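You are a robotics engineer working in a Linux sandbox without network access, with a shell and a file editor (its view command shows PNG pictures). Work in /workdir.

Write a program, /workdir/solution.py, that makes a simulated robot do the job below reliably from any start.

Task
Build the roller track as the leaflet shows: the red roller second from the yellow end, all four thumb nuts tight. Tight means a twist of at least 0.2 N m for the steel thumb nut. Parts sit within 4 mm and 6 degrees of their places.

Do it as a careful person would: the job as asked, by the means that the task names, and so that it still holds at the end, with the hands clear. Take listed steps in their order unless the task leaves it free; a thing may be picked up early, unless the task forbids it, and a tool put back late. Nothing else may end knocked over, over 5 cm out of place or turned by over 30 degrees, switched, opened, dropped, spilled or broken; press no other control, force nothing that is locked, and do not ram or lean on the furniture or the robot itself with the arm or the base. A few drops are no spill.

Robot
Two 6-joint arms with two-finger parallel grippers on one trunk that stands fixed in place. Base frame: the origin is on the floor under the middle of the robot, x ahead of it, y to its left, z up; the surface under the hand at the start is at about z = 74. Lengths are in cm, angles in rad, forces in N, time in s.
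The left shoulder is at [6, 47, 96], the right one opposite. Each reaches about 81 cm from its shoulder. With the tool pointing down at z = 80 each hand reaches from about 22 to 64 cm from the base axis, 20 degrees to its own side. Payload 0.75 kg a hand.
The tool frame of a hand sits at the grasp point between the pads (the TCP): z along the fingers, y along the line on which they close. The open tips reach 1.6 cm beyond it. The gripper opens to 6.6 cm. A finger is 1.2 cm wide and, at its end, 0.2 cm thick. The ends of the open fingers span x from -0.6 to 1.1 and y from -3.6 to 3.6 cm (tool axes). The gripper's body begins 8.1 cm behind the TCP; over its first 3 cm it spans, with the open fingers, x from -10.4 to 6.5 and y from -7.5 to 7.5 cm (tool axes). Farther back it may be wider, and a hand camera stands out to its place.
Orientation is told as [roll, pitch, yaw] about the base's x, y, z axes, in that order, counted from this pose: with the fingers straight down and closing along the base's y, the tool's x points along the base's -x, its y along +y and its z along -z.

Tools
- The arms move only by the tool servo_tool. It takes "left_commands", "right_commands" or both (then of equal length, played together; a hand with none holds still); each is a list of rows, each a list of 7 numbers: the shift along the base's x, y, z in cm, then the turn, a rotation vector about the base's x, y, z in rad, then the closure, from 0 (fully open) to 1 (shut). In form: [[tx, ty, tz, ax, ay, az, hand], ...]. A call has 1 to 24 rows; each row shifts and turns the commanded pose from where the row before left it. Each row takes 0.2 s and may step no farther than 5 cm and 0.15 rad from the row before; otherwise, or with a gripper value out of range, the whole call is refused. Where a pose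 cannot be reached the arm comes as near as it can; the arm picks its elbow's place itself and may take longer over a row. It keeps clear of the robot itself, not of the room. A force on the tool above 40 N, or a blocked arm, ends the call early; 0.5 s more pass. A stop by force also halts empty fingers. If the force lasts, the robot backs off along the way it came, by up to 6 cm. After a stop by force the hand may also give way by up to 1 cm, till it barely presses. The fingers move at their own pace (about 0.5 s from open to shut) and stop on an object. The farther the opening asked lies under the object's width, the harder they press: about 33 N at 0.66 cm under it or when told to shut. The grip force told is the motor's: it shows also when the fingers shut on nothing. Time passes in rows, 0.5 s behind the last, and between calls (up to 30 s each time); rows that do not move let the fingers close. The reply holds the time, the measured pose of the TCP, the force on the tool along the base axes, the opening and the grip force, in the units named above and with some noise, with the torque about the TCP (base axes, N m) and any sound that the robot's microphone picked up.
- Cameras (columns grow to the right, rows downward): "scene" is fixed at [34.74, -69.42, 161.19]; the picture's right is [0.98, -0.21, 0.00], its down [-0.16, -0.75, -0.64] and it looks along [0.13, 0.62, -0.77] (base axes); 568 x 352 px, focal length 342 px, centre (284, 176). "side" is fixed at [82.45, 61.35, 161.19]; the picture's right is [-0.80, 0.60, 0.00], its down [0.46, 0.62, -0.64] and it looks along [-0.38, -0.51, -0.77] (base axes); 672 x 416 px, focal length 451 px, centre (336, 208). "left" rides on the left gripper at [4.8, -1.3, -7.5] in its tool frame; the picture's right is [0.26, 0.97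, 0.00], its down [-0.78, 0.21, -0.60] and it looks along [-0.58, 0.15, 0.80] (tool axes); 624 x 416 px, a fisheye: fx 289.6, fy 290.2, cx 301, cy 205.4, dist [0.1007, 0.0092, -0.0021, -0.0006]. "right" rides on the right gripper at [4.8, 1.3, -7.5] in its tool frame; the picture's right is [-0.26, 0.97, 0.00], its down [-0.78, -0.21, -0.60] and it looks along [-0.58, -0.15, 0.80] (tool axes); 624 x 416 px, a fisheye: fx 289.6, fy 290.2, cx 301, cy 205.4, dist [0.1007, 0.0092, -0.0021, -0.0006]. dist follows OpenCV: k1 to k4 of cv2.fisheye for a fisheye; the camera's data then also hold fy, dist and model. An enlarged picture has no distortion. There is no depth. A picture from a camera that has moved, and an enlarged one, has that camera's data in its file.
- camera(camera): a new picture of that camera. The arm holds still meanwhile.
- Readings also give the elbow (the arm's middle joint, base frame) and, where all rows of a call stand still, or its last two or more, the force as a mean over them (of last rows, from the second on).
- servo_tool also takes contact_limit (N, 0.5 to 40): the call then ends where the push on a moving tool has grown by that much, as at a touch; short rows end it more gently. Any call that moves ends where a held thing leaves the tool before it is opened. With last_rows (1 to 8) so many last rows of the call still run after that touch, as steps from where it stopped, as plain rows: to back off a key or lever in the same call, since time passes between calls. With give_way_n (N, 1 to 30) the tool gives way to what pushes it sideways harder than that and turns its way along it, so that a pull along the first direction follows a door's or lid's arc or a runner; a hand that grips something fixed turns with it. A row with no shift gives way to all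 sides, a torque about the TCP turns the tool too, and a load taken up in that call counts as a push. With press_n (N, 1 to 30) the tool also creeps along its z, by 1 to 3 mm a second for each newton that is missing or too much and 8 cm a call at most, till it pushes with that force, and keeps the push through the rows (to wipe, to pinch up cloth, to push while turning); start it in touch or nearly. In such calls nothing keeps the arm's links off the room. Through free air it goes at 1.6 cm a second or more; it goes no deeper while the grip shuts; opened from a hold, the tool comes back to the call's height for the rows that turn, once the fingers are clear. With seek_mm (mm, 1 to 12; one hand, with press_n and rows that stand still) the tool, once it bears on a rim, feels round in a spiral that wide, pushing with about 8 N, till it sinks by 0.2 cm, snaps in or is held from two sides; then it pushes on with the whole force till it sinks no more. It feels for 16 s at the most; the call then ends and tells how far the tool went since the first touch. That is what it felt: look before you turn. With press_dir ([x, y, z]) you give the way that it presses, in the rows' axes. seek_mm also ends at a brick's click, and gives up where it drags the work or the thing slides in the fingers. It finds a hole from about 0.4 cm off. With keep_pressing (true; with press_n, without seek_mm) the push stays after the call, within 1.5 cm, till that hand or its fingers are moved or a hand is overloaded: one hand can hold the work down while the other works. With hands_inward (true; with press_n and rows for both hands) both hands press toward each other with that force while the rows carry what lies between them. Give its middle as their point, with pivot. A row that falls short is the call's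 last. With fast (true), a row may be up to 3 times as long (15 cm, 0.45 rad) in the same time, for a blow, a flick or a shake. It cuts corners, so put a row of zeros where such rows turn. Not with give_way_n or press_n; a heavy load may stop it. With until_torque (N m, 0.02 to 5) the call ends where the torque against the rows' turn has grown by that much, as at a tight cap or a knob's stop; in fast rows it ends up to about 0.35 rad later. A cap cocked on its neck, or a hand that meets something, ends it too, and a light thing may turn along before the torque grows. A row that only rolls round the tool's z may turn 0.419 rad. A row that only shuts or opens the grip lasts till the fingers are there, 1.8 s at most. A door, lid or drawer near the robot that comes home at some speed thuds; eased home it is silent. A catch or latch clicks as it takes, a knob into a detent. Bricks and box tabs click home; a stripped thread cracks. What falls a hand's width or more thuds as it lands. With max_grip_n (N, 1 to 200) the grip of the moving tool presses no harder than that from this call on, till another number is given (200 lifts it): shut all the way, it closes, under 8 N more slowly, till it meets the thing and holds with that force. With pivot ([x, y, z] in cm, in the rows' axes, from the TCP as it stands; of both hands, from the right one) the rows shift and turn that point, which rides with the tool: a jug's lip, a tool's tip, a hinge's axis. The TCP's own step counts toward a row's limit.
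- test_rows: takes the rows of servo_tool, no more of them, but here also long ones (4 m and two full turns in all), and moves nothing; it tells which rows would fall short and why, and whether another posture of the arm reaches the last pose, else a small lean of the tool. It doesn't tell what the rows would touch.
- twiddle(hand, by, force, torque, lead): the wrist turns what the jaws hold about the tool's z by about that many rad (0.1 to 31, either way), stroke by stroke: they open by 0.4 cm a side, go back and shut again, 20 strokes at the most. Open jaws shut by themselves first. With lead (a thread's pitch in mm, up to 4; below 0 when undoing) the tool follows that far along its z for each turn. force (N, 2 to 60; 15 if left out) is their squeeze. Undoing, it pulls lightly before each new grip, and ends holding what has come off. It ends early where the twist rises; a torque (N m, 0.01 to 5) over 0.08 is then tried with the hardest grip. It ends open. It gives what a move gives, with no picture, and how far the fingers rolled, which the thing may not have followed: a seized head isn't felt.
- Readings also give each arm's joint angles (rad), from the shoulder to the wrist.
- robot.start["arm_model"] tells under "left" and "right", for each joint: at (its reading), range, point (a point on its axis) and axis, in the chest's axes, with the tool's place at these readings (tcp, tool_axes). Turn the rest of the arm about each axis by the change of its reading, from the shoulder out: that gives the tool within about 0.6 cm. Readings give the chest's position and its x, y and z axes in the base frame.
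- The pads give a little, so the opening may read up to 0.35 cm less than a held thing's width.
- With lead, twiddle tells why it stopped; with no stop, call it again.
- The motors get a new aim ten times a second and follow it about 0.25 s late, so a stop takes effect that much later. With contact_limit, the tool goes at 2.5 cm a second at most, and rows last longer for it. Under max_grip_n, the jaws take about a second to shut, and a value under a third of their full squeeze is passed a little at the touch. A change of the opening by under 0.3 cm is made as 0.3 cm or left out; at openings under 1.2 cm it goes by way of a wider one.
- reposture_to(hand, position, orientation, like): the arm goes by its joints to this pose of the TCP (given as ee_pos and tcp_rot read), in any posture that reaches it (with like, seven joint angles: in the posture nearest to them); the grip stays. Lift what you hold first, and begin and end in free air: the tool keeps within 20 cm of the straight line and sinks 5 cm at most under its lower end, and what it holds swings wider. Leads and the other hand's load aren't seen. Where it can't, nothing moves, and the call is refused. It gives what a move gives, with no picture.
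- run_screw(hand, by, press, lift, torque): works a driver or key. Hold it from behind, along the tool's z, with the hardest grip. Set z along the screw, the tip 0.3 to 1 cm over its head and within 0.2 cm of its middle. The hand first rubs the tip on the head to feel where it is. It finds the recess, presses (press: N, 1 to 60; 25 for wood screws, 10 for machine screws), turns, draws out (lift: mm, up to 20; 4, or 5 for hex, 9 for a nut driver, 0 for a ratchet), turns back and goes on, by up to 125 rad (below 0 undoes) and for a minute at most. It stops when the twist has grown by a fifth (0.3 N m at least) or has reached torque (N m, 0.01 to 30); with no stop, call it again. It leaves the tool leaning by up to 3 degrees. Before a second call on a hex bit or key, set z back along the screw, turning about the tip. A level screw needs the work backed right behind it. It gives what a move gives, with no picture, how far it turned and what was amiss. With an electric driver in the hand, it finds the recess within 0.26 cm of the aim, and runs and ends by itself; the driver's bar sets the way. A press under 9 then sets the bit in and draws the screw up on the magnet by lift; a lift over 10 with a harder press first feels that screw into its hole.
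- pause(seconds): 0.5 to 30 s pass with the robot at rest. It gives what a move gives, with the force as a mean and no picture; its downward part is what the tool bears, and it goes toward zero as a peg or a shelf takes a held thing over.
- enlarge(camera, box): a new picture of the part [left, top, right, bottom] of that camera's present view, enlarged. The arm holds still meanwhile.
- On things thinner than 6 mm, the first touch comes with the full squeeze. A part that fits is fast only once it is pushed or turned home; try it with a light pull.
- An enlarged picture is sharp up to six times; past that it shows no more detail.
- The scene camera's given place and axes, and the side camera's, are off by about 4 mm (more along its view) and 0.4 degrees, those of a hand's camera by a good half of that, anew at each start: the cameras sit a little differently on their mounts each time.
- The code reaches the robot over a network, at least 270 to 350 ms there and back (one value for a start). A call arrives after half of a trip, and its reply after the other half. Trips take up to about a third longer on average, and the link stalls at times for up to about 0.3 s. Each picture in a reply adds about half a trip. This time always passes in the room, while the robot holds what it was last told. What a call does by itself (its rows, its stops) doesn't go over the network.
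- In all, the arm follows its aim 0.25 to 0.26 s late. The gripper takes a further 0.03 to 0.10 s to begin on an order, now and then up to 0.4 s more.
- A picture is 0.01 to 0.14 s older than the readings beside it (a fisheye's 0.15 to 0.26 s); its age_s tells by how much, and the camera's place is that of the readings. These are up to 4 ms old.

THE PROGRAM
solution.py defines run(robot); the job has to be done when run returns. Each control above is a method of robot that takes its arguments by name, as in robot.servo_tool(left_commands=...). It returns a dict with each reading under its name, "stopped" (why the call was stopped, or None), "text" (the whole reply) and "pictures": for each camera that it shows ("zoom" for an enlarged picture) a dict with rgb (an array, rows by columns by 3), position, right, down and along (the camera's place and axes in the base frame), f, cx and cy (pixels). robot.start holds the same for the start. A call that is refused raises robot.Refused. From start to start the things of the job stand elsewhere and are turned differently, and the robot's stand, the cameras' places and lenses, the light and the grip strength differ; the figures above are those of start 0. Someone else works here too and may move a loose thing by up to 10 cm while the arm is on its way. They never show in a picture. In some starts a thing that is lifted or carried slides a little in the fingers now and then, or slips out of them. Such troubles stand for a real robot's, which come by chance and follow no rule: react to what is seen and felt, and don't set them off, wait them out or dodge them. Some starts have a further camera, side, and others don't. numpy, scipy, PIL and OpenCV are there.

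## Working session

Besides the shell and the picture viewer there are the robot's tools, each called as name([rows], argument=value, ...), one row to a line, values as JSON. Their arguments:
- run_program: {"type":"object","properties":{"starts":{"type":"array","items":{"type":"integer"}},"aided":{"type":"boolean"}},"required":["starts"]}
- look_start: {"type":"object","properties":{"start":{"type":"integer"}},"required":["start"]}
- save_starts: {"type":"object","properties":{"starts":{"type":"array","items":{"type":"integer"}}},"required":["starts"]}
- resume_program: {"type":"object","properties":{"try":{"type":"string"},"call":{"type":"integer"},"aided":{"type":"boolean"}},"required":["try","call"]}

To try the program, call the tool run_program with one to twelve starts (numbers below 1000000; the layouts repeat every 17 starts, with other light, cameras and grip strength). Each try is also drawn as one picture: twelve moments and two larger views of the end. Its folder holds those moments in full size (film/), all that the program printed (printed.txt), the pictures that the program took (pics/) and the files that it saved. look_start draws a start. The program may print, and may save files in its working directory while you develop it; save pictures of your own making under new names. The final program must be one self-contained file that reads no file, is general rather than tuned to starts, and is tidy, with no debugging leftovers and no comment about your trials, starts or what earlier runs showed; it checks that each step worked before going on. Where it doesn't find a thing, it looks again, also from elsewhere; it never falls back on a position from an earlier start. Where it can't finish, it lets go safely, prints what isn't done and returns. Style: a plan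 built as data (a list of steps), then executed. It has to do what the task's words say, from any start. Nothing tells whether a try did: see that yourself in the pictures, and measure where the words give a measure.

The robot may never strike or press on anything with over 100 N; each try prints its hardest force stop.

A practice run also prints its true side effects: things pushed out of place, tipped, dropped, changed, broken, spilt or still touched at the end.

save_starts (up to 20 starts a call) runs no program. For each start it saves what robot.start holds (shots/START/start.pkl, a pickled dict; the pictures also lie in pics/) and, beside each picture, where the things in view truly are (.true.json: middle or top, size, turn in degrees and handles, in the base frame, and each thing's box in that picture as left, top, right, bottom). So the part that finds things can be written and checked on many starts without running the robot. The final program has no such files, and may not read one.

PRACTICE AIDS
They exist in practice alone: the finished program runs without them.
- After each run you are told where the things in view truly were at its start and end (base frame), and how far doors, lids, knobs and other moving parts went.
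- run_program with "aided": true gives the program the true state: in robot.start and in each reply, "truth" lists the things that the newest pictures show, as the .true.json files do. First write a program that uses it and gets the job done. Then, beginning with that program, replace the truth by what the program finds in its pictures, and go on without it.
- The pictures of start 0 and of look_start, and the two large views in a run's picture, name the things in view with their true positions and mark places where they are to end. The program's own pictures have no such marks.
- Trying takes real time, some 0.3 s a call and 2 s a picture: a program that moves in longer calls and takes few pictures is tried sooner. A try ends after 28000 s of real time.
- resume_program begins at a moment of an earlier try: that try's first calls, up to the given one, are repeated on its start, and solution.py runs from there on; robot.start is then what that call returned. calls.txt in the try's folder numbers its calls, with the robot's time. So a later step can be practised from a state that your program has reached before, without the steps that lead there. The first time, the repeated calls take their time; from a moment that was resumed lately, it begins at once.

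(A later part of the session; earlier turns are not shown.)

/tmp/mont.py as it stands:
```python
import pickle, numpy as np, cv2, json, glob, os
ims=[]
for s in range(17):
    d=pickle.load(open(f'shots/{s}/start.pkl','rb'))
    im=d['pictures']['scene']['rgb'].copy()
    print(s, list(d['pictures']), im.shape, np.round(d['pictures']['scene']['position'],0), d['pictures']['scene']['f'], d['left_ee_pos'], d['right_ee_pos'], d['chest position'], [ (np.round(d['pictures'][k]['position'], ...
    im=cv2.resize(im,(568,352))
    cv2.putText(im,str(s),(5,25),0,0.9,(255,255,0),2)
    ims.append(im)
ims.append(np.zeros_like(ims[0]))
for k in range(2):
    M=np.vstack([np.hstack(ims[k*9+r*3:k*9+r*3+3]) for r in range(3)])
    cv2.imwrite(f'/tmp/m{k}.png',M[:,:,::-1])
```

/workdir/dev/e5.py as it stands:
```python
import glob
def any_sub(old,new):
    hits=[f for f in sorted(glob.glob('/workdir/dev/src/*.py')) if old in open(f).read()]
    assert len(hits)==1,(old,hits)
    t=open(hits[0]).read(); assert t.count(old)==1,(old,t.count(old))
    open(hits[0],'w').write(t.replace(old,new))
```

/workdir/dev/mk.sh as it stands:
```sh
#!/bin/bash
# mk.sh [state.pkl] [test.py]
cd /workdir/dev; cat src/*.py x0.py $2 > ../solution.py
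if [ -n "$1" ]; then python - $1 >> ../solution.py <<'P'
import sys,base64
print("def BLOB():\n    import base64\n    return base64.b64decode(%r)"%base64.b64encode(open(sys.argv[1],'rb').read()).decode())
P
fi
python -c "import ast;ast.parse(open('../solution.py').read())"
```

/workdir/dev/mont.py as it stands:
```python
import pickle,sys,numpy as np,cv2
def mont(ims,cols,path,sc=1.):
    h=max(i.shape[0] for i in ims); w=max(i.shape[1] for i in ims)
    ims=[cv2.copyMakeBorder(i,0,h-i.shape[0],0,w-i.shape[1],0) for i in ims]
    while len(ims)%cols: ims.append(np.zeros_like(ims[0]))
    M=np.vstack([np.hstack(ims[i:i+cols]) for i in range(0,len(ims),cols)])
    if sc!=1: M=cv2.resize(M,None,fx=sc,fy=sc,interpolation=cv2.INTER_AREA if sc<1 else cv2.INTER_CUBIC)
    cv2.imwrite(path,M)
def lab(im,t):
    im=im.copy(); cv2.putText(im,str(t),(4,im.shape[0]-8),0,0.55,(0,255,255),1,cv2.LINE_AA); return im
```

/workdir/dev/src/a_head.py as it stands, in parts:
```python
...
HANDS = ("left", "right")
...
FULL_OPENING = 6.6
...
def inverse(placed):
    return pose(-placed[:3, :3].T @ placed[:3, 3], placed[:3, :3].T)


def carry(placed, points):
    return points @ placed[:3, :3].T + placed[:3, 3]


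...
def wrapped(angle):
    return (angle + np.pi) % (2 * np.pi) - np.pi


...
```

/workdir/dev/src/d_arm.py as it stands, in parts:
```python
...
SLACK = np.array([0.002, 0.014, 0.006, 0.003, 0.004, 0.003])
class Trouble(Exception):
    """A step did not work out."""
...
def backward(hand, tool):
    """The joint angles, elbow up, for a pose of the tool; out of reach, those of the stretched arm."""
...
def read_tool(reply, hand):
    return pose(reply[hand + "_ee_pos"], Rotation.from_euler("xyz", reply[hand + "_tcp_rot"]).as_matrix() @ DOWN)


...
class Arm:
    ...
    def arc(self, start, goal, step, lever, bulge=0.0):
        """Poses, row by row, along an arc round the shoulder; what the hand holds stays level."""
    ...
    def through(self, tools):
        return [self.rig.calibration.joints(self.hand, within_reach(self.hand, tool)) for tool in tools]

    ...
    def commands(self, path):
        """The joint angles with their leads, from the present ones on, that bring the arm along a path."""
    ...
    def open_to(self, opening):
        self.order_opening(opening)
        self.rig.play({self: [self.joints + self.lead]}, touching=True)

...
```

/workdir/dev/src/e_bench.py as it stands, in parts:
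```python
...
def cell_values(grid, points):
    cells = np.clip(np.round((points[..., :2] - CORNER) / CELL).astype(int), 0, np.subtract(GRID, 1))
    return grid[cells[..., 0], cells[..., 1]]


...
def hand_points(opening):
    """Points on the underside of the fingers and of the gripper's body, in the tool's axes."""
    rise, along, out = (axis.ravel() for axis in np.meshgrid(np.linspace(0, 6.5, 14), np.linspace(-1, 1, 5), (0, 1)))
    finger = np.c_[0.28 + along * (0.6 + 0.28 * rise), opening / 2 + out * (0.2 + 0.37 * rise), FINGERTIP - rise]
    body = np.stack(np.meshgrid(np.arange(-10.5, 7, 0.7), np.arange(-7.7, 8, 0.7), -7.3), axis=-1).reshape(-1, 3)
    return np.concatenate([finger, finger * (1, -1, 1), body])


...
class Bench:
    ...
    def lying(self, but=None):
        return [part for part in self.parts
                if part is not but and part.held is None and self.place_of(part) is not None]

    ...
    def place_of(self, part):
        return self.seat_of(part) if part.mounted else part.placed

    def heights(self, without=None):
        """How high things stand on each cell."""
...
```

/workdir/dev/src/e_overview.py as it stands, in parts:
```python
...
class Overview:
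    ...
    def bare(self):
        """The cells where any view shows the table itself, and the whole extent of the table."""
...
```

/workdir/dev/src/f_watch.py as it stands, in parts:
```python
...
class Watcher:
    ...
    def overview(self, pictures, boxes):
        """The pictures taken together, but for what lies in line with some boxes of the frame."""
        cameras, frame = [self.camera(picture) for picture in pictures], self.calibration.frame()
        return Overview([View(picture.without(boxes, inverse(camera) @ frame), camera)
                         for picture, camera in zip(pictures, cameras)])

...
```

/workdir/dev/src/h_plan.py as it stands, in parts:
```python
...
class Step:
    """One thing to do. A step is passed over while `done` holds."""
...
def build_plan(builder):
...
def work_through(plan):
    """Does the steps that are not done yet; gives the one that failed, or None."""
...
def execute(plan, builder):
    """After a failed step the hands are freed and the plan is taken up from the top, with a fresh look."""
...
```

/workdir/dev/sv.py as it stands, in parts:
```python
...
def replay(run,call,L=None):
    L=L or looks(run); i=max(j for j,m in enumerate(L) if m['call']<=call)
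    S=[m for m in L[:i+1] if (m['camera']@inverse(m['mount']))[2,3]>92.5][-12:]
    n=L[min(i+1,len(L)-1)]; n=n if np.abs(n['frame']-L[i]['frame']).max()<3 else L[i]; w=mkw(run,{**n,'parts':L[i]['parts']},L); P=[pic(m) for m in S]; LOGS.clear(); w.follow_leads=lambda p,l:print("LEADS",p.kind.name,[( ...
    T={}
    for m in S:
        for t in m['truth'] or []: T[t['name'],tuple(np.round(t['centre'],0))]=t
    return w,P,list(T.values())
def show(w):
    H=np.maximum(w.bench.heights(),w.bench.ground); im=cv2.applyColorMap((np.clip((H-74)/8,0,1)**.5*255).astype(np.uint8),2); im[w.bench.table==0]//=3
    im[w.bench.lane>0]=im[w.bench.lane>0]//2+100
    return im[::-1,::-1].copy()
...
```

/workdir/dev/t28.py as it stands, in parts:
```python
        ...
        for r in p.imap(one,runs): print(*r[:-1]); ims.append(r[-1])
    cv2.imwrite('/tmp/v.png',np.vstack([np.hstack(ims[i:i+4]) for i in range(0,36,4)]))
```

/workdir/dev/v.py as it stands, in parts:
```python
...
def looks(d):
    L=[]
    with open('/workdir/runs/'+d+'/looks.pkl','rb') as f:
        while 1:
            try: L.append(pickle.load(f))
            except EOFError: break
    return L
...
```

```bash
cd /workdir/dev; grep -v "  frame\|carry\|guess\|candidate\|  part" ../runs/029_start449/report.txt | awk '$1>=574 && $1<=640' | cut -c1-200 | head -40; python - <<'E'
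from sv import *
import os
np.set_printoptions(precision=2)
for f in sorted(glob.glob('/workdir/runs/029_start449/state_*.pkl')):
    c=int(f[-8:-4])
    if 440<c<660:
        S=pickle.loads(zlib.decompress(open(f,'rb').read())); R=S['reply']
        print(c,S['tag'][:16],np.array(R['right_joint angles']),backward('right',read_tool(R,'right')),S['arms']['right'][2],R['right_ee_pos'])
for m in looks('029_start449'):
    if 493<m['call']<600 and m['hand']=='right': print(m['call'],m['joints'],(m['camera']@inverse(m['mount']))[:3,3])
E
```

```text
 574 1053.6 NOTE right hand out of reach, approached as far as the arm can: row 6 (row 6: the arm is stretched; short by 1.5 cm and 0.052 rad)
 575 1055.1 NOTE right hand out of reach, approached as far as the arm can: row 3 (row 3: joint 4 at its end (1 is at the shoulder); short by 0.5 cm and 0.122 rad)
 576 1056.2 NOTE right hand out of reach, approached as far as the arm can: row 1 (row 1: joint 4 at its end (1 is at the shoulder); short by 0.8 cm and 0.122 rad)
 577 1057.5 NOTE right hand out of reach, approached as far as the arm can: row 1 (row 1: joint 4 at its end (1 is at the shoulder); short by 2.4 cm and 0.122 rad)
 579 1059.1 NOTE right hand out of reach, approached as far as the arm can: row 1 (row 1: joint 4 at its end (1 is at the shoulder); short by 3.6 cm and 0.087 rad)
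 580 1060.4 NOTE right hand out of reach, approached as far as the arm can: row 1 (row 1: joint 4 at its end (1 is at the shoulder); short by 0.8 cm and 0.052 rad) | stopped in row 2 (right hand): the
 580 1060.4 TROUBLE find the frame and the parts a move was stopped: stopped in row 2 (right hand): the force on the tool passed its limit at 40 N (the readings are from after the stop); the commanded
 580 1060.4 STEP free the hands
 581 1061.8 NOTE stopped in row 3 (right hand): the force on the tool passed its limit at 40 N (the readings are from after the stop); the commanded pose is now the measured one
 581 1061.8 TROUBLE free the hands a move was stopped: stopped in row 3 (right hand): the force on the tool passed its limit at 40 N (the readings are from after the stop); the commanded pose is now t
 581 1061.8 STEP free the hands
 582 1063.2 NOTE right hand out of reach, approached as far as the arm can: row 1 (row 1: joint 3 at its end (1 is at the shoulder); short by 0.7 cm and 0.0 rad) | stopped in row 2 (right hand): the f
 582 1063.2 TROUBLE free the hands a move was stopped: stopped in row 2 (right hand): the force on the tool passed its limit at 40 N (the readings are from after the stop); the commanded pose is now t
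 582 1063.2 STEP find the frame and the parts
 585 1067.0 NOTE right hand out of reach, approached as far as the arm can: row 1 (row 1: joint 2, 3 at its end (1 is at the shoulder); short by 1.1 cm and 0.0 rad) | stopped in row 2 (right hand): th
 585 1067.0 TROUBLE find the frame and the parts a move was stopped: stopped in row 2 (right hand): the force on the tool passed its limit at 40 N (the readings are from after the stop); the commanded
 585 1067.0 STEP free the hands
 586 1068.4 NOTE right hand out of reach, approached as far as the arm can: row 1 (row 1: joint 2, 3 at its end (1 is at the shoulder); short by 0.9 cm and 0.017 rad) | stopped in row 2 (right hand): 
 586 1068.4 TROUBLE free the hands a move was stopped: stopped in row 2 (right hand): the force on the tool passed its limit at 40 N (the readings are from after the stop); the commanded pose is now t
 586 1068.4 STEP free the hands
 587 1069.8 NOTE right hand out of reach, approached as far as the arm can: row 1 (row 1: joint 2, 3 at its end (1 is at the shoulder); short by 0.9 cm and 0.0 rad) | stopped in row 2 (right hand): th
 587 1069.8 TROUBLE free the hands a move was stopped: stopped in row 2 (right hand): the force on the tool passed its limit at 40 N (the readings are from after the stop); the commanded pose is now t
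 587 1069.8 STEP find the frame and the parts
 590 1073.2 NOTE right hand out of reach, approached as far as the arm can: row 1 (row 1: joint 2 at its end (1 is at the shoulder); short by 1.1 cm and 0.017 rad)
 591 1074.3 NOTE right hand out of reach, approached as far as the arm can: row 1 (row 1: joint 2 at its end (1 is at the shoulder); short by 2.7 cm and 0.122 rad)
 605 1093.0 NOTE right hand out of reach, approached as far as the arm can: row 1 (row 1: joint 2 at its end (1 is at the shoulder); short by 3.3 cm and 0.087 rad)
 606 1094.1 NOTE right hand out of reach, approached as far as the arm can: row 1 (row 1: joint 2, 4 at its end (1 is at the shoulder); short by 2.0 cm and 0.105 rad)
 607 1095.5 NOTE stopped in row 2 (right hand): the force on the tool passed its limit at 40 N (the readings are from after the stop); the commanded pose is now the measured one
 607 1095.5 TROUBLE find the frame and the parts a move was stopped: stopped in row 2 (right hand): the force on the tool passed its limit at 40 N (the readings are from after the stop); the commanded
 607 1095.5 STEP free the hands
 608 1096.5 NOTE right hand out of reach, approached as far as the arm can: row 1 (row 1: joint 2, 3 at its end (1 is at the shoulder); short by 0.5 cm and 0.0 rad)
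 609 1097.6 NOTE right hand out of reach, approached as far as the arm can: row 1 (row 1: joint 2, 3 at its end (1 is at the shoulder); short by 2.6 cm and 0.122 rad)
 609 1097.6 STEP find the frame and the parts
 636 1135.1 STEP set upright what has tipped over
 636 1135.1 STEP mount end stop 1
 636 1135.1 TAKE end stop right 0.09 [ 44.  -25.6  76.3] to [ 33.7 -15.6  79.3] mounting
 638 1147.8   holes 1.00
446 free the hands [0.81 0.36 0.   1.77 0.06 1.01 0.77] [0.81 0.36 1.77 0.06 1.02 0.77] [0.81 0.36 1.77 0.06 1.02 0.77] [33.9, -16.22, 86.14]
449 find the frame a [ 0.09 -0.38  0.    2.06  0.09  1.45  0.1 ] [ 0.1  -0.38  2.06  0.09  1.44  0.11] [ 0.09 -0.39  2.09  0.07  1.44  0.09] [30.2, -42.97, 102.86]
484 set upright what [ 0.62  0.48  0.    1.57  0.06  1.09 -2.46] [ 0.62  0.48  1.57  0.06  1.09 -2.45] [ 0.63  0.48  1.57  0.07  1.09 -2.46] [42.37, -19.48, 85.8]
536 free the hands [ 0.58  0.45  0.    2.46 -2.53  0.71  0.64] [ 0.58  0.45  2.46 -2.53  0.71  0.64] [ 0.23  0.22  2.08 -5.67  0.49  5.91] [43.01, -31.74, 79.15]
540 find the frame a [ 1.26 -0.88  0.    1.79 -2.35  1.46  1.09] [ 1.26 -0.88  1.79 -2.35  1.46  1.09] [-0.26 -0.67  1.72 -2.93  0.85  5.25] [18.65, -53.58, 150.46]
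580 free the hands [-1.07  1.15  0.    0.15 -3.01  0.33 -0.76] [-1.07  1.09  0.25 -3.03  0.38 -0.74] [-1.07  1.09  0.25 -3.03  0.38 -0.74] [41.03, -113.48, 122.34]
581 free the hands [-1.07  1.16  0.    0.13 -2.94  0.28 -0.85] [-1.07  1.08  0.27 -2.98  0.35 -0.8 ] [-1.07  1.08  0.27 -2.98  0.35 -0.8 ] [41.05, -113.9, 121.72]
582 find the frame a [-1.08  1.18  0.    0.11 -2.92  0.23 -0.87] [-1.08  1.1   0.28 -2.98  0.31 -0.81] [-1.08  1.1   0.28 -2.98  0.31 -0.81] [41.36, -114.68, 119.7]
585 free the hands [-1.08  1.21  0.    0.13 -2.94  0.21 -0.85] [-1.08  1.14  0.26 -2.99  0.28 -0.8 ] [-1.08  1.14  0.26 -2.99  0.28 -0.8 ] [41.94, -115.43, 116.9]
586 free the hands [-1.08  1.21  0.    0.11 -2.91  0.18 -0.89] [-1.08  1.12  0.29 -2.98  0.27 -0.81] [-1.08  1.12  0.29 -2.98  0.27 -0.81] [42.02, -115.52, 116.7]
587 find the frame a [-1.08  1.21  0.    0.1  -2.89  0.15 -0.91] [-1.08  1.13  0.27 -2.97  0.24 -0.82] [-1.08  1.13  0.27 -2.97  0.24 -0.82] [42.16, -115.63, 116.38]
607 free the hands [-1.08  1.25  0.    0.05 -2.33  0.08 -1.49] [-1.08  1.11  0.34 -2.86  0.22 -0.95] [-1.08  1.11  0.34 -2.86  0.22 -0.95] [41.76, -116.52, 114.04]
609 find the frame a [-1.08  1.25  0.    0.05 -2.42  0.08 -1.43] [-1.08  1.11  0.35 -2.88  0.22 -0.97] [ 0.09 -0.39  2.09  0.06  1.43  0.11] [41.66, -116.55, 114.06]
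636 mount end stop 1 [ 0.12 -0.17  0.    1.85  0.02  1.79 -0.12] [ 0.12 -0.17  1.86  0.02  1.79 -0.12] [ 0.13 -0.19  1.86  0.02  1.8  -0.12] [29.83, -43.77, 104.29]
495 [ 0.46  0.88  1.09  0.31  1.63 -2.67] [ 44.36 -21.02  81.76]
512 [ 0.58  0.6   1.3  -0.15  1.7  -0.41] [ 42.59 -26.55  90.38]
528 [ 0.39  0.14  2.33  3.04  0.08 -3.  ] [ 44.56 -29.53  86.87]
531 [ 0.6   0.55  1.8   3.06  1.61 -2.4 ] [ 49.25 -12.06 111.8 ]
534 [ 0.72  1.12  0.63 -0.17  1.56 -0.54] [ 50.15 -12.4   79.13]
536 [ 0.58  0.45  2.46 -2.53  0.71  0.64] [ 42.37 -29.9   79.25]
558 [ 0.62 -0.02  1.43 -2.11  2.19 -2.3 ] [ 31.79 -44.   138.07]
561 [ 0.75 -0.2   1.59 -2.19  1.92 -3.05] [ 30.79 -42.71 142.53]
564 [-0.63 -0.17  1.95  0.28  0.2  -3.07] [ 46.16 -73.64 112.82]
567 [-0.63 -0.17  1.94  0.3   0.22 -3.05] [ 46.07 -73.6  112.6 ]
570 [-0.65 -0.16  1.94  0.34  0.27 -3.06] [ 45.75 -73.84 111.88]
573 [-0.81  0.31  1.51 -2.07  1.05 -1.12] [ 34.89 -96.75 121.53]
578 [-1.09  1.05  0.26 -3.06  0.43 -0.74] [  41.29 -111.26  125.65]
```

```bash
cd /workdir/runs; grep -c "out of reach" 02[2379]_*/report.txt | grep -v ":0"; grep -h "out of reach" 02[2379]_*/report.txt | grep -v "^ 5[2-9]\|^ 60" | cut -c1-200 | head -20; grep -h "TURN" 02[2379]_*/report.txt | cut -c1-150 | head -60
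```

```text
029_start449/report.txt:31
 556  949.9 TURN entry block left 0.72 [37.4 24.7 76.9] [ 0.  0. -1.] [39.9 33.1 76.7] [ 0.2  0.8 -0.5]
 878 1618.3 TURN thumb nut right 0.38 [ 33.7 -21.   76.2] [-0.3  0.5 -0.8] [ 34.1 -21.6  76.3] [-0.3  0.6 -0.8]
 903 1672.5 TURN thumb nut right 3.24 [ 34.2 -21.5  76.4] [-0.3  0.5 -0.8] [ 39.4 -27.6  76.4] [-0.3  0.5 -0.8]
 930 1732.8 TURN thumb nut right 3.12 [ 39.4 -27.6  76.4] [-0.3  0.5 -0.8] [ 39.4 -27.6  76.4] [-0.3  0.5 -0.8]
 955 1790.5 TURN thumb nut right 3.08 [ 39.5 -27.6  76.4] [-0.3  0.5 -0.8] [ 39.5 -27.6  76.4] [-0.3  0.5 -0.8]
 981 1848.8 TURN thumb nut right 3.06 [ 39.7 -27.4  76.4] [-0.3  0.5 -0.8] [ 39.7 -27.4  76.4] [-0.3  0.5 -0.8]
1070 2005.9 TURN thumb nut right 3.12 [ 39.8 -27.4  76.4] [-0.3  0.5 -0.8] [ 37.9 -27.6  76.4] [-0.3  0.5 -0.8]
1095 2062.6 TURN thumb nut right 3.08 [ 38.  -27.4  76.4] [-0.3  0.5 -0.8] [ 38.  -27.4  76.4] [-0.3  0.5 -0.8]
1119 2118.1 TURN thumb nut right 3.08 [ 38.1 -27.2  76.4] [-0.3  0.5 -0.8] [ 38.1 -27.2  76.4] [-0.3  0.5 -0.8]
1143 2174.0 TURN thumb nut right 3.09 [ 38.2 -27.   76.4] [-0.3  0.5 -0.8] [ 38.2 -27.   76.4] [-0.3  0.5 -0.8]
1169 2231.9 TURN thumb nut right 3.05 [ 38.3 -26.8  76.4] [-0.3  0.5 -0.8] [ 38.3 -26.8  76.4] [-0.3  0.5 -0.8]
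1253 2381.9 TURN thumb nut right 3.11 [ 38.4 -26.6  76.4] [-0.3  0.5 -0.8] [ 39.4 -24.5  76.4] [-0.3  0.5 -0.8]
1278 2439.1 TURN thumb nut right 3.10 [ 39.5 -24.4  76.4] [-0.3  0.5 -0.8] [ 39.5 -24.4  76.4] [-0.3  0.5 -0.8]
1304 2497.1 TURN thumb nut right 3.11 [ 39.6 -24.3  76.4] [-0.3  0.5 -0.8] [ 39.6 -24.3  76.4] [-0.3  0.5 -0.8]
1329 2554.9 TURN thumb nut right 3.13 [ 39.5 -24.1  76.4] [-0.3  0.5 -0.8] [ 39.5 -24.1  76.4] [-0.3  0.5 -0.8]
1353 2611.7 TURN thumb nut right 3.18 [ 39.7 -24.1  76.4] [-0.3  0.5 -0.8] [ 43.8 -24.6  76.4] [-0.3  0.5 -0.8]
 706 1226.0 TURN thumb nut left 0.37 [44.4 40.3 76.4] [-0.2  0.6 -0.8] [43.8 42.2 76.3] [ 0.2 -0.6 -0.8]
 185  368.5 TURN rail right 5.23 [28.6 -9.5 76.5] [-0.  0. -1.] [31.7 -9.6 76.5] [-0. -0. -1.]
 236  471.8 TURN rail right 5.22 [28.6 -9.8 76.5] [ 0.  0. -1.] [ 31.7 -10.   76.5] [-0.  0. -1.]
 264  530.8 TURN rail right 3.10 [29.3  2.  76.5] [-0.  0. -1.] [ 33.9 -43.6  76.3] [-0.8  0.3 -0.5]
 500  878.2 TURN end stop right 0.41 [ 37.5 -35.7  76. ] [-0.6  0.2 -0.8] [ 36.9 -36.8  84. ] [ 0.5 -0.6 -0.6]
 517  918.1 TURN end stop right 0.60 [ 38.  -36.9  84.4] [-0.5 -0.4 -0.8] [ 36.1 -35.7  76.8] [ 0.5 -0.6 -0.6]
1070 1945.2 TURN thumb nut right 0.63 [ 28.8 -19.1  76. ] [-0.   0.5 -0.9] [ 34.5 -27.4  76.4] [ 0.  -0.8 -0.7]
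 761 1254.1 TURN rail right 1.08 [ 45.3 -44.9  77.4] [ 0.   0.1 -1. ] [ 41.9 -47.4  76.3] [ 0.   0.8 -0.5]
 493  889.8 TURN end stop right 0.60 [ 44.5 -20.8  76.2] [-0.5  0.  -0.9] [ 41.  -26.4  84.3] [ 0.7 -0.5 -0.5]
 510  926.2 TURN end stop right 0.52 [ 42.6 -26.5  84.5] [-0.2 -0.4 -0.9] [ 43.4 -30.   76.7] [ 0.   0.9 -0.5]
```

```bash
cd /workdir/runs; f() { grep -v "  frame\|carry\|guess" $1 | cut -c1-150; }; f 029_start446/report.txt | awk '$1>=520 && $1<=625' | grep "rail\|entry\|TROUBLE\|STEP" | awk '!/ part / || prev>0.6 {print} {prev=($4=="rail"?$5:$6)}' | head -50; cd ../dev; python - <<'E'
from sv import *
w,P,T=replay('029_start446',550)
im=cv2.resize(show(w),None,fx=1.5,fy=1.5)
ims=[cv2.resize(np.clip(p.rgb,0,255).astype(np.uint8)[:,:,::-1],(432,288)) for p in P[:4]]
cv2.imwrite('/tmp/v.png',np.vstack([im,np.hstack(ims[:2]),np.hstack(ims[2:4])]))
E
```

```text
 520 1030.3 TROUBLE mount plain roller 2 let go for the test
 520 1030.3 STEP free the hands
 523 1036.9 STEP find the frame and the parts
 550 1072.4   candidate rail 0.98 [57.5 52. ]
 550 1072.4   part rail q 0.91 n 289 [10.7  3.2 -0.2 -0.   5.1 -2.3]
 550 1072.4   candidate rail 0.50 [32.  51.8]
 550 1072.4   candidate rail 0.30 [35.  51.2]
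 550 1072.4   candidate rail 0.27 [77.2 50. ]
 550 1072.4   candidate rail 0.24 [43. 50.]
 550 1072.4   candidate rail 0.24 [59. 50.]
 550 1072.4   candidate rail 0.21 [68.8 49.8]
 550 1072.4   candidate rail 0.16 [64.  48.8]
 550 1072.4   candidate rail 0.15 [59.2 48. ]
 550 1072.4   candidate rail 0.12 [29.  45.2]
 550 1072.4   candidate entry block 0.54 [54.  33.8]
 550 1072.4   candidate entry block 0.50 [ 66.  -27.2]
 550 1072.4   candidate entry block 0.49 [ 61.8 -31.2]
 550 1072.4   candidate entry block 0.44 [ 57.5 -26.5]
 550 1072.4   candidate entry block 0.33 [ 61.8 -29.2]
 550 1072.4   candidate entry block 0.31 [49.5 35.8]
 550 1072.4   candidate entry block 0.27 [ 61.8 -23.2]
 550 1072.4   candidate entry block 0.27 [ 61.8 -25.8]
 550 1072.4   candidate entry block 0.26 [ 61.8 -20.5]
 550 1072.4   lead entry block 0.54 [54.  33.8 75.3] 5
 559 1113.3   examine entry block ['0.07', '0.41'] [55.  33.9 75.4] [ -0.2 100.   -1.4]
 559 1113.3   lead rail 0.50 [32.  51.8 75.1] 32
 568 1165.1   examine rail ['0.04', '0.37'] [31.6 52.2 75.1] [ -1.2 100.   -0.6]
 594 1222.2   candidate rail 0.90 [55.8 52. ]
 594 1222.2   part rail q 0.63 n 283 [-0.1  3.8  0.1  0.3  1.3 -2.2]
 594 1222.2   candidate rail 0.49 [31.5 51.5]
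 594 1222.2   candidate rail 0.26 [77.2 50. ]
 594 1222.2   candidate rail 0.25 [40. 50.]
 594 1222.2   candidate rail 0.24 [59. 50.]
 594 1222.2   candidate rail 0.21 [68.8 49.8]
 594 1222.2   candidate rail 0.16 [63.  48.8]
 594 1222.2   candidate rail 0.14 [59.5 47.8]
 594 1222.2   candidate rail 0.14 [29.  45.8]
 594 1222.2   candidate rail 0.12 [50.  46.2]
 594 1222.2   candidate entry block 0.51 [54.  33.8]
 594 1222.2   candidate entry block 0.44 [ 66.  -27.5]
 594 1222.2   candidate entry block 0.43 [ 57. -20.]
 594 1222.2   candidate entry block 0.38 [ 61.8 -31.8]
 594 1222.2   candidate entry block 0.35 [ 57.2 -28.2]
 594 1222.2   candidate entry block 0.33 [ 61.5 -29.2]
 594 1222.2   candidate entry block 0.31 [49.5 35.8]
 594 1222.2   candidate entry block 0.25 [ 61.8 -23.2]
 594 1222.2   candidate entry block 0.25 [54.  35.8]
 594 1222.2   lead entry block 0.51 [54.  33.8 75.3] 5
 603 1268.3   examine entry block ['0.01', '0.40'] [55.  34.1 75.6] [-0.9 99.9  4.7]
 603 1268.3 TROUBLE find the frame and the parts not found: entry block, rail
LEADS entry block [(0.54, [54.0, 33.8, 75.3], 5), (0.5, [66.0, -27.2, 75.3], 90), (0.49, [61.8, -31.2, 75.3], 175), (0.44, [57.5, -26.5, 75.3], 90), (0.33, [61.8, -29.2, 75.3], 20), (0.31, [49.5, 35.8, 75.3], 115)]
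LEADS rail [(0.5, [32.0, 51.8, 75.1], 32), (0.3, [35.0, 51.2, 75.1], 4), (0.27, [77.2, 50.0, 75.1], 169), (0.24, [43.0, 50.0, 75.1], 11), (0.24, [59.0, 50.0, 75.1], 11), (0.21, [68.8, 49.8, 75.1], 169)]
```

View /tmp/v.png

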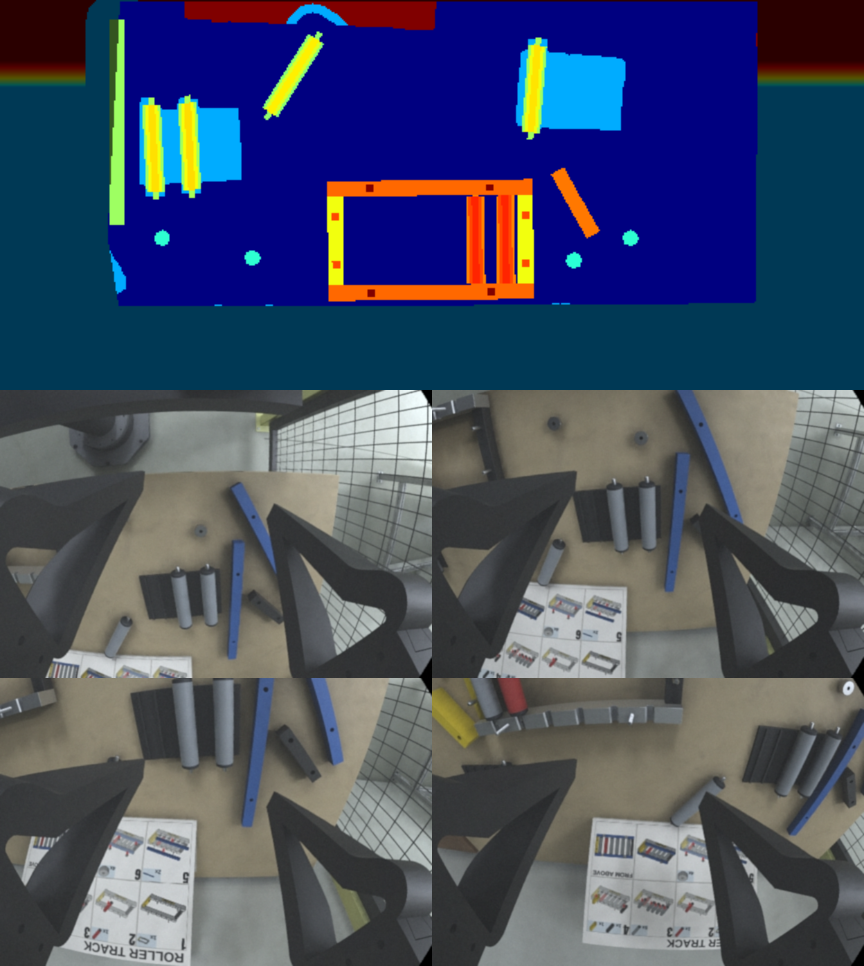

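```bash
cd /workdir/dev; python v.py 029_start442:317r,319r 2 1.0; python - <<'E'
from sv import *
import os
np.set_printoptions(precision=3)
M=[]
for f in sorted(glob.glob('/workdir/runs/02[79]_*/state_*.pkl')):
    if '449' in f: continue
    S=pickle.loads(zlib.decompress(open(f,'rb').read())); R=S['reply']
    for h in HANDS: M.append(np.abs(backward(h,read_tool(R,h))-S['arms'][h][2]))
M=np.array(M); print(M.max(0),np.percentile(M,99,axis=0))
E
```

```text
[0.056 0.048 0.076 0.042 0.048 0.061] [0.026 0.042 0.036 0.014 0.016 0.024]
```

View /tmp/v.png

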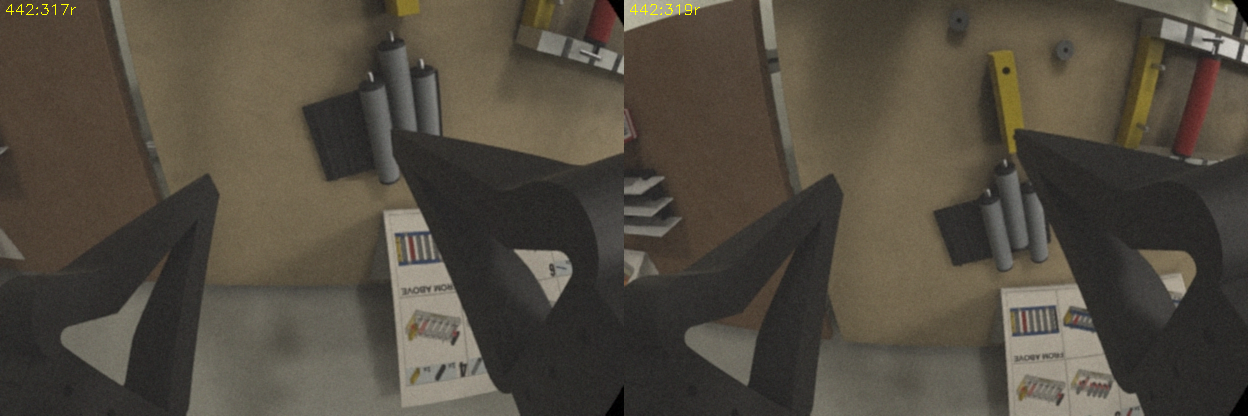

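```bash
cd /workdir/dev; cat > p.py <<'E'
from e5 import any_sub
any_sub('''        bare, bench.table = overview.bare()
''','''        bare, extent = overview.bare()
        bench.table |= extent
''')
any_sub("count = len(tried) + 3","count = len(tried) + 6")
any_sub("if score > 0.5 and span < 64","if score > 0.4 and span < 64")
any_sub('''        arm.open_to(min(width + 1.3, FULL_OPENING))
''','''        fingers = carry(take, hand_points(width + 1.3))
        cramped = np.any(cell_values(self.bench.heights(part), fingers) > fingers[:, 2] + 1.0)
        arm.open_to(min(width + (0.7 if cramped else 1.3), FULL_OPENING))
''')
any_sub('''def within_reach(hand, tool):
''','''def keeps_posture(path):
    """Tells whether the wrist can follow these joint angles without flipping over."""
    path = np.reshape(path, (-1, 6))
    return np.all(path[:, 4] > 0.2) and np.all(np.abs(np.diff(path, axis=0)) < 1.0)


def within_reach(hand, tool):
''')
any_sub('''        across = self.through(self.arc(up, over, step, step / 0.135))
''','''        across = self.through(self.arc(up, over, step, step / 0.135))
        if not keeps_posture(across):
            across = list(np.linspace(*self.through([up, over]), 40))
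''')
any_sub('''        result, before, lead = [self.joints + self.lead], self.joints, np.clip(self.lead, -SLACK, SLACK)
''','''        if not keeps_posture(path):
            raise Trouble("the wrist cannot go that way")
        result, before, lead = [self.joints + self.lead], self.joints, np.clip(self.lead, -SLACK, SLACK)
''')
any_sub('''            if stopped:
                for arm in commands:
                    arm.command, arm.lead = arm.joints, np.zeros(6)
                raise Trouble(f"a move was stopped: {stopped}")
        for arm, joints in commands.items():
            arm.command, arm.lead = arm.command + joints[-1] - joints[0], wrapped(joints[-1] - arm.joints)
            if not touching:
                arm.lead = np.clip(arm.lead, -SLACK, SLACK)
''','''            if stopped:
                self.break_off(commands, f"a move was stopped: {stopped}")
        for arm, joints in commands.items():
            arm.command, arm.lead = arm.command + joints[-1] - joints[0], wrapped(joints[-1] - arm.joints)
            if not touching:
                arm.lead = np.clip(arm.lead, -SLACK, SLACK)
        if any(np.abs(arm.command - arm.joints).max() > 0.2 for arm in commands):
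            self.break_off(commands, "an arm has not followed its way")

    @staticmethod
    def break_off(arms, reason):
        for arm in arms:
            arm.command, arm.lead = arm.joints, np.zeros(6)
        raise Trouble(reason)
''')
E
python p.py; cat > t34.py <<'E'
from sv import *
run='029_start442'; w,P,T=replay(run,321)
L=looks(run)
m=np.array([x['joints'] for r in glob.glob('/workdir/runs/029*') if '449' not in r for x in looks(r.split('/')[-1])]); print(m.min(0),m.max(0))
E
python t34.py; grep -v "  frame\|carry\|guess\|candidate\|  part" ../runs/029_start447/report.txt | grep -B3 -A12 "does not lie" | cut -c1-160; grep -B6 "does not lie" ../runs/029_start44[139]/report.txt | cut -c22-170
```

```text
LEADS plain roller [(0.73, [43.8, -63.8, 75.9], 0), (0.62, [62.8, -64.0, 75.9], 0), (0.55, [32.2, -63.8, 75.9], 0), (0.53, [27.2, 25.2, 77.9], 90), (0.53, [75.5, -24.8, 75.9], 98), (0.51, [27.0, 8.0, 80.4], 94)]
[-0.78 -0.18  0.7  -0.69  0.38 -2.51] [1.21 1.11 2.56 0.93 1.93 2.6 ]
 720 1173.0 STEP set upright what has tipped over
 720 1173.0 STEP mount rail 2
 720 1173.0 TAKE rail right 0.13 [ 50.7 -42.3  75.2] to [47.1 -0.1 79.9] mounting
 722 1183.7 TROUBLE mount rail 2 the rail does not lie as it did
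 722 1183.7 STEP free the hands
 725 1189.3 STEP find the frame and the parts
 752 1222.9 STEP set upright what has tipped over
 761 1254.1   examine rail ['0.47', '0.88'] [ 50.7 -42.1  76.3] [ 5.3 99.7 -4.7]
 761 1254.1 TURN rail right 1.08 [ 45.3 -44.9  77.4] [ 0.   0.1 -1. ] [ 41.9 -47.4  76.3] [ 0.   0.8 -0.5]
 768 1278.3    opening 2.14 24.0 [-0.8  1.2 -2.1]
 771 1285.5    lay [ 2.  -0.8  2. ] [  1.6  22.2  -3.8  -2.7   1.4 -14.2]
 772 1286.6    lay [ 2.5 -1.1  2.2] [ -0.6  24.4   0.6   3.2 -14.1 -21. ]
 786 1317.9   examine rail ['0.99', '0.79'] [ 48.3 -48.1  75.2] [  0.   -0.2 100. ]
 786 1317.9 STEP mount rail 2
 786 1317.9 TAKE rail right 0.38 [ 48.3 -48.1  75.2] to [47.2 -0.1 79.9] mounting
 794 1340.0    opening 2.14 24.1 [ 0.4  0.1 -0.7]
report.txt- 267  478.4   held thumb nut q 0.76 n 80 [-0.1  0.   0.2 -0.5  0.7  0. ] [0.3 0.  1.3] holes 0.71
report.txt- 269  481.4    lay [-0.5  1.5  0.7] [  4.9  21.4 -10.9  -3.3  -6.8   4. ]
report.txt- 270  482.4    lay [-0.2  1.2  0.3] [  4.4  25.1  -9.   -2.8 -12.4   1.4]
report.txt- 275  487.6   part thumb nut q 0.88 n 95 [ 0.3  0.5  0.4 -0.9 -0.3 -0. ]
report.txt- 275  487.6 TAKE thumb nut right 0.00 [ 28.  -20.5  74.7] to [31.5  0.  74.7] 
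report.txt- 278  497.8   part thumb nut q 0.00 n 96 [ 0.  0.  0.  0.  0. -0.]
report.txt: 278  497.8 TROUBLE lay each thumb nut ready the thumb nut does not lie as it did

report.txt-1030 1864.0   part thumb nut q 1.00 n 93 [ 0.3  3.5  0.  -0.4  0.1 -0. ]
report.txt-1030 1864.0 STEP set upright what has tipped over
report.txt-1030 1864.0 STEP mount thumb nut 3
report.txt-1030 1864.0 TAKE thumb nut right 0.41 [ 28.8 -18.4  74.7] to [ 40.5 -27.   74.7] 
report.txt-1032 1877.9   part thumb nut q 0.56 n 99 [-0.3  0.1 -2.5 -0.9  0.5  0. ]
report.txt-1032 1877.9   holes 0.25
report.txt:1032 1877.9 TROUBLE mount thumb nut 3 the thumb nut does not lie as it did

report.txt- 167  320.6   held thumb nut q 0.90 n 80 [ 0.  -0.   0.1  0.6  0.5  0. ] [0.2 0.  1.3] holes 1.00
report.txt- 169  323.6    lay [-0.   1.4  0.9] [ -3.8  12.4   4.1   4.8 -11.1  -6. ]
report.txt- 170  324.7    lay [0.9 2.  0.6] [-2.2 15.9 15.   2.8 -8.4 -2. ]
report.txt- 175  330.4   part thumb nut q 0.87 n 95 [ 0.5  0.   0.6  0.4 -1.  -0. ]
report.txt- 175  330.4 TAKE thumb nut left 0.00 [33.1  3.2 74.8] to [45.  28.5 74.7] 
report.txt- 178  343.8   part thumb nut q 0.00 n 96 [0. 0. 0. 0. 0. 0.]
report.txt: 178  343.8 TROUBLE lay each thumb nut ready the thumb nut does not lie as it did

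report.txt- 711 1252.2   part rail q 0.76 n 202 [1.4 0.4 0.4 0.5 0.5 1.5]
report.txt- 711 1252.2    seated rail 0.15 0.002
report.txt- 711 1252.2 STEP mount rail 2
report.txt- 711 1252.2 TAKE rail left 0.12 [50.5 64.  75.1] to [42.3  0.3 79.9] mounting
report.txt- 713 1258.9   part rail q 0.60 n 203 [ 0.  -0.7  0.8  0.2 -0.9  0.8]
report.txt- 713 1258.9   holes 0.00
report.txt: 713 1258.9 TROUBLE mount rail 2 the rail does not lie as it did
```

```bash
cd /workdir/dev; cat > p.py <<'E'
from e5 import any_sub
any_sub('''        tried = [self.bench.place_of(other)[:2, 3] for other in self.bench.lying() if other.kind is part.kind]
        count = len(tried) + 6
        for score, guess in sorted(leads, key=lambda lead: -lead[0]):
''','''        def promise(lead):
            return lead[0] + 0.3 * any(np.linalg.norm(lead[1][:2, 3] - place) < 12 for place in self.doubts)

        tried = [self.bench.place_of(other)[:2, 3] for other in self.bench.lying() if other.kind is part.kind]
        count = len(tried) + 5
        for score, guess in sorted(leads, key=promise, reverse=True):
''')
any_sub('''                arm = part.holder
                try:
''','''                arm = part.holder
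                self.doubts.append((arm.tool @ part.held)[:2, 3])
                try:
''')
any_sub("self.doubts = []        # the places where a part needs a close look before it is taken","self.doubts = []        # the places where a part may have fallen, and needs a close look")
E
python p.py; cat > t9.py <<'E'
def test(b):
    plan=build_plan(b); work_through([Step("free the hands", b.free_hands)])
    n=[s.title for s in plan].index(LAST)+1
    print(execute(plan[:n],b))
E
(cat t9.py; echo 'LAST="mount plain roller 3"') > /tmp/t.py; ls ../runs/029_start442/state_029*; ./mk.sh ../runs/029_start442/state_0291.pkl /tmp/t.py
```

```text
../runs/029_start442/state_0291.pkl
../runs/029_start442/state_0294.pkl
```

resume_program(try="029_start442", call=291, aided=true)

```text
start 442: the program ran to its end; ended at 968 s after 226 calls; force stops 0; side effects: none; picture: runs/030_start442/film.png
truly, at the start (base frame, cm): track frame middle [54.4, 0.6, 78.0], turned -87.0 degrees; plain roller middle [64.3, 37.8, 76.1], turned -127.0 degrees; plain roller middle [60.7, 33.0, 76.1], turned -127.0 degrees; plain roller middle [60.6, -27.1, 76.1], turned -71.0 degrees; plain roller middle [62.5, -32.8, 76.1], turned -71.0 degrees; brake roller middle [57.1, 28.1, 76.1], turned -127.0 degrees; plain roller middle [64.4, -38.5, 76.1], turned -71.0 degrees; guide rail middle [32.0, -0.6, 75.1], turned -88.0 degrees; guide rail middle [36.8, 0.8, 75.1], turned -89.0 degrees; end stop middle [40.1, 38.7, 76.3], turned -91.0 degrees; entry block middle [36.1, 28.8, 75.3], turned -136.0 degrees; steel thumb nut middle [35.3, -27.3, 74.7], turned 8.0 degrees; steel thumb nut middle [45.9, -25.2, 74.7], turned 80.0 degrees; steel thumb nut middle [35.3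, -22.5, 74.7], turned 21.0 degrees; steel thumb nut middle [32.8, -40.5, 74.7], turned -155.0 degrees; roller rest middle [62.5, -32.8, 74.5], turned -71.0 degrees
truly, at the end (base frame, cm): track frame middle [39.3, 0.4, 78.0], turned -90.0 degrees; plain roller middle [64.3, 37.8, 76.1], turned -127.0 degrees; plain roller middle [60.7, 33.0, 76.1], turned -127.0 degrees; plain roller middle [39.5, 3.0, 78.2], turned -90.0 degrees; plain roller middle [39.5, -12.0, 78.2], turned -90.0 degrees; brake roller middle [39.5, -7.1, 78.2], turned -90.0 degrees; plain roller middle [39.4, -2.0, 78.2], turned 90.0 degrees; guide rail middle [48.9, 49.8, 75.1], turned 0.0 degrees; guide rail middle [45.9, 58.8, 75.1], turned 15.0 degrees; end stop middle [42.1, -34.2, 76.3], turned 106.0 degrees; entry block middle [36.1, 28.8, 75.3], turned -136.0 degrees; steel thumb nut middle [35.3, -27.3, 74.7], turned 8.0 degrees; steel thumb nut middle [42.9, 30.3, 74.7], turned 138.0 degrees; steel thumb nut middle [47.5, 24.2, 74.7], turned 79.0 degrees; steel thumb nut middle [32.8, -40.5, 74.7], turned -155.0 degrees; roller rest middle [60.7, 33.0, 74.5], turned -127.0 degrees
mount plain roller 2: a move was stopped: stopped in row 15 (right hand): the held thing left the tool; the commanded pose is now the measured one
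mount plain roller 2: a move was stopped: stopped in row 14 (right hand): the held thing left the tool; the commanded pose is now the measured one
None
end real 546 cpu 85 calls 517
```

```bash
cd /workdir/dev && ls; wc -l src/*; cat fin.py; cat mk.sh; cat t9.py
```

```text
an1.py
ba0.py
ba1.py
ba2.py
base.py
e1.py
e2.py
e3.py
e4.py
e5.py
fin.py
fing.py
fing2.py
fk.py
geo.py
k0.py
k1.py
ld.py
m.py
mk.sh
mont.py
n1.py
n2.py
n3.py
n4.py
n5.py
n6.py
o1.py
o2.py
o3.py
o4.py
o5.py
o6.py
o7.py
o8.py
o9.py
old
p.py
q1.py
q2.py
q3.py
q4.py
q5.py
src
sv.py
t1.py
t2.py
t20.py
t21.py
t22.py
t23.py
t24.py
t25.py
t26.py
t27.py
t28.py
t29.py
t3.py
t30.py
t31.py
t32.py
t33.py
t34.py
t4.py
t5.py
t6.py
t7.py
t8.py
t9.py
v.py
x0.py
x1.py
x2.py
x3.py
x4.py
x5.py
xa.py
y1.py
y2.py
y3.py
y4.py
y5.py
y6.py
y7.py
   106 src/a_head.py
   283 src/b_shapes.py
   192 src/c_vision.py
   332 src/d_arm.py
   341 src/e_bench.py
   145 src/e_overview.py
   360 src/f_watch.py
   388 src/g_hands.py
    67 src/h_plan.py
  2214 total
"""Builds the final solution.py: src without report(...) and picture.fits."""
import ast, glob, re, sys
text = "".join(open(f).read() for f in sorted(glob.glob("/workdir/dev/src/*.py")))
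text = text.replace("picture.hand, picture.joints, picture.fits = self.hand, self.joints, []", "picture.hand, picture.joints = self.hand, self.joints")
drop = set()
for node in ast.walk(ast.parse(text)):
    if isinstance(node, ast.Expr) and isinstance(node.value, ast.Call):
        name = ast.unparse(node.value.func)
        if name in ("report", "picture.fits.append"):
            drop |= set(range(node.lineno, node.end_lineno + 1))
text = "\n".join(l for i, l in enumerate(text.split("\n"), 1) if i not in drop)
ast.parse(text)
assert "report" not in text and ".fits" not in text and "truth" not in text
open(sys.argv[1] if len(sys.argv) > 1 else "/workdir/solution.py", "w").write(text)
lines = text.split("\n")
print(len(lines), "lines; longest", max(map(len, lines)), "; over 120:", sum(len(l) > 120 for l in lines))
#!/bin/bash
# mk.sh [state.pkl] [test.py]
cd /workdir/dev; cat src/*.py x0.py $2 > ../solution.py
if [ -n "$1" ]; then python - $1 >> ../solution.py <<'P'
import sys,base64
print("def BLOB():\n    import base64\n    return base64.b64decode(%r)"%base64.b64encode(open(sys.argv[1],'rb').read()).decode())
P
fi
python -c "import ast;ast.parse(open('../solution.py').read())"
def test(b):
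    plan=build_plan(b); work_through([Step("free the hands", b.free_hands)])
    n=[s.title for s in plan].index(LAST)+1
    print(execute(plan[:n],b))
```

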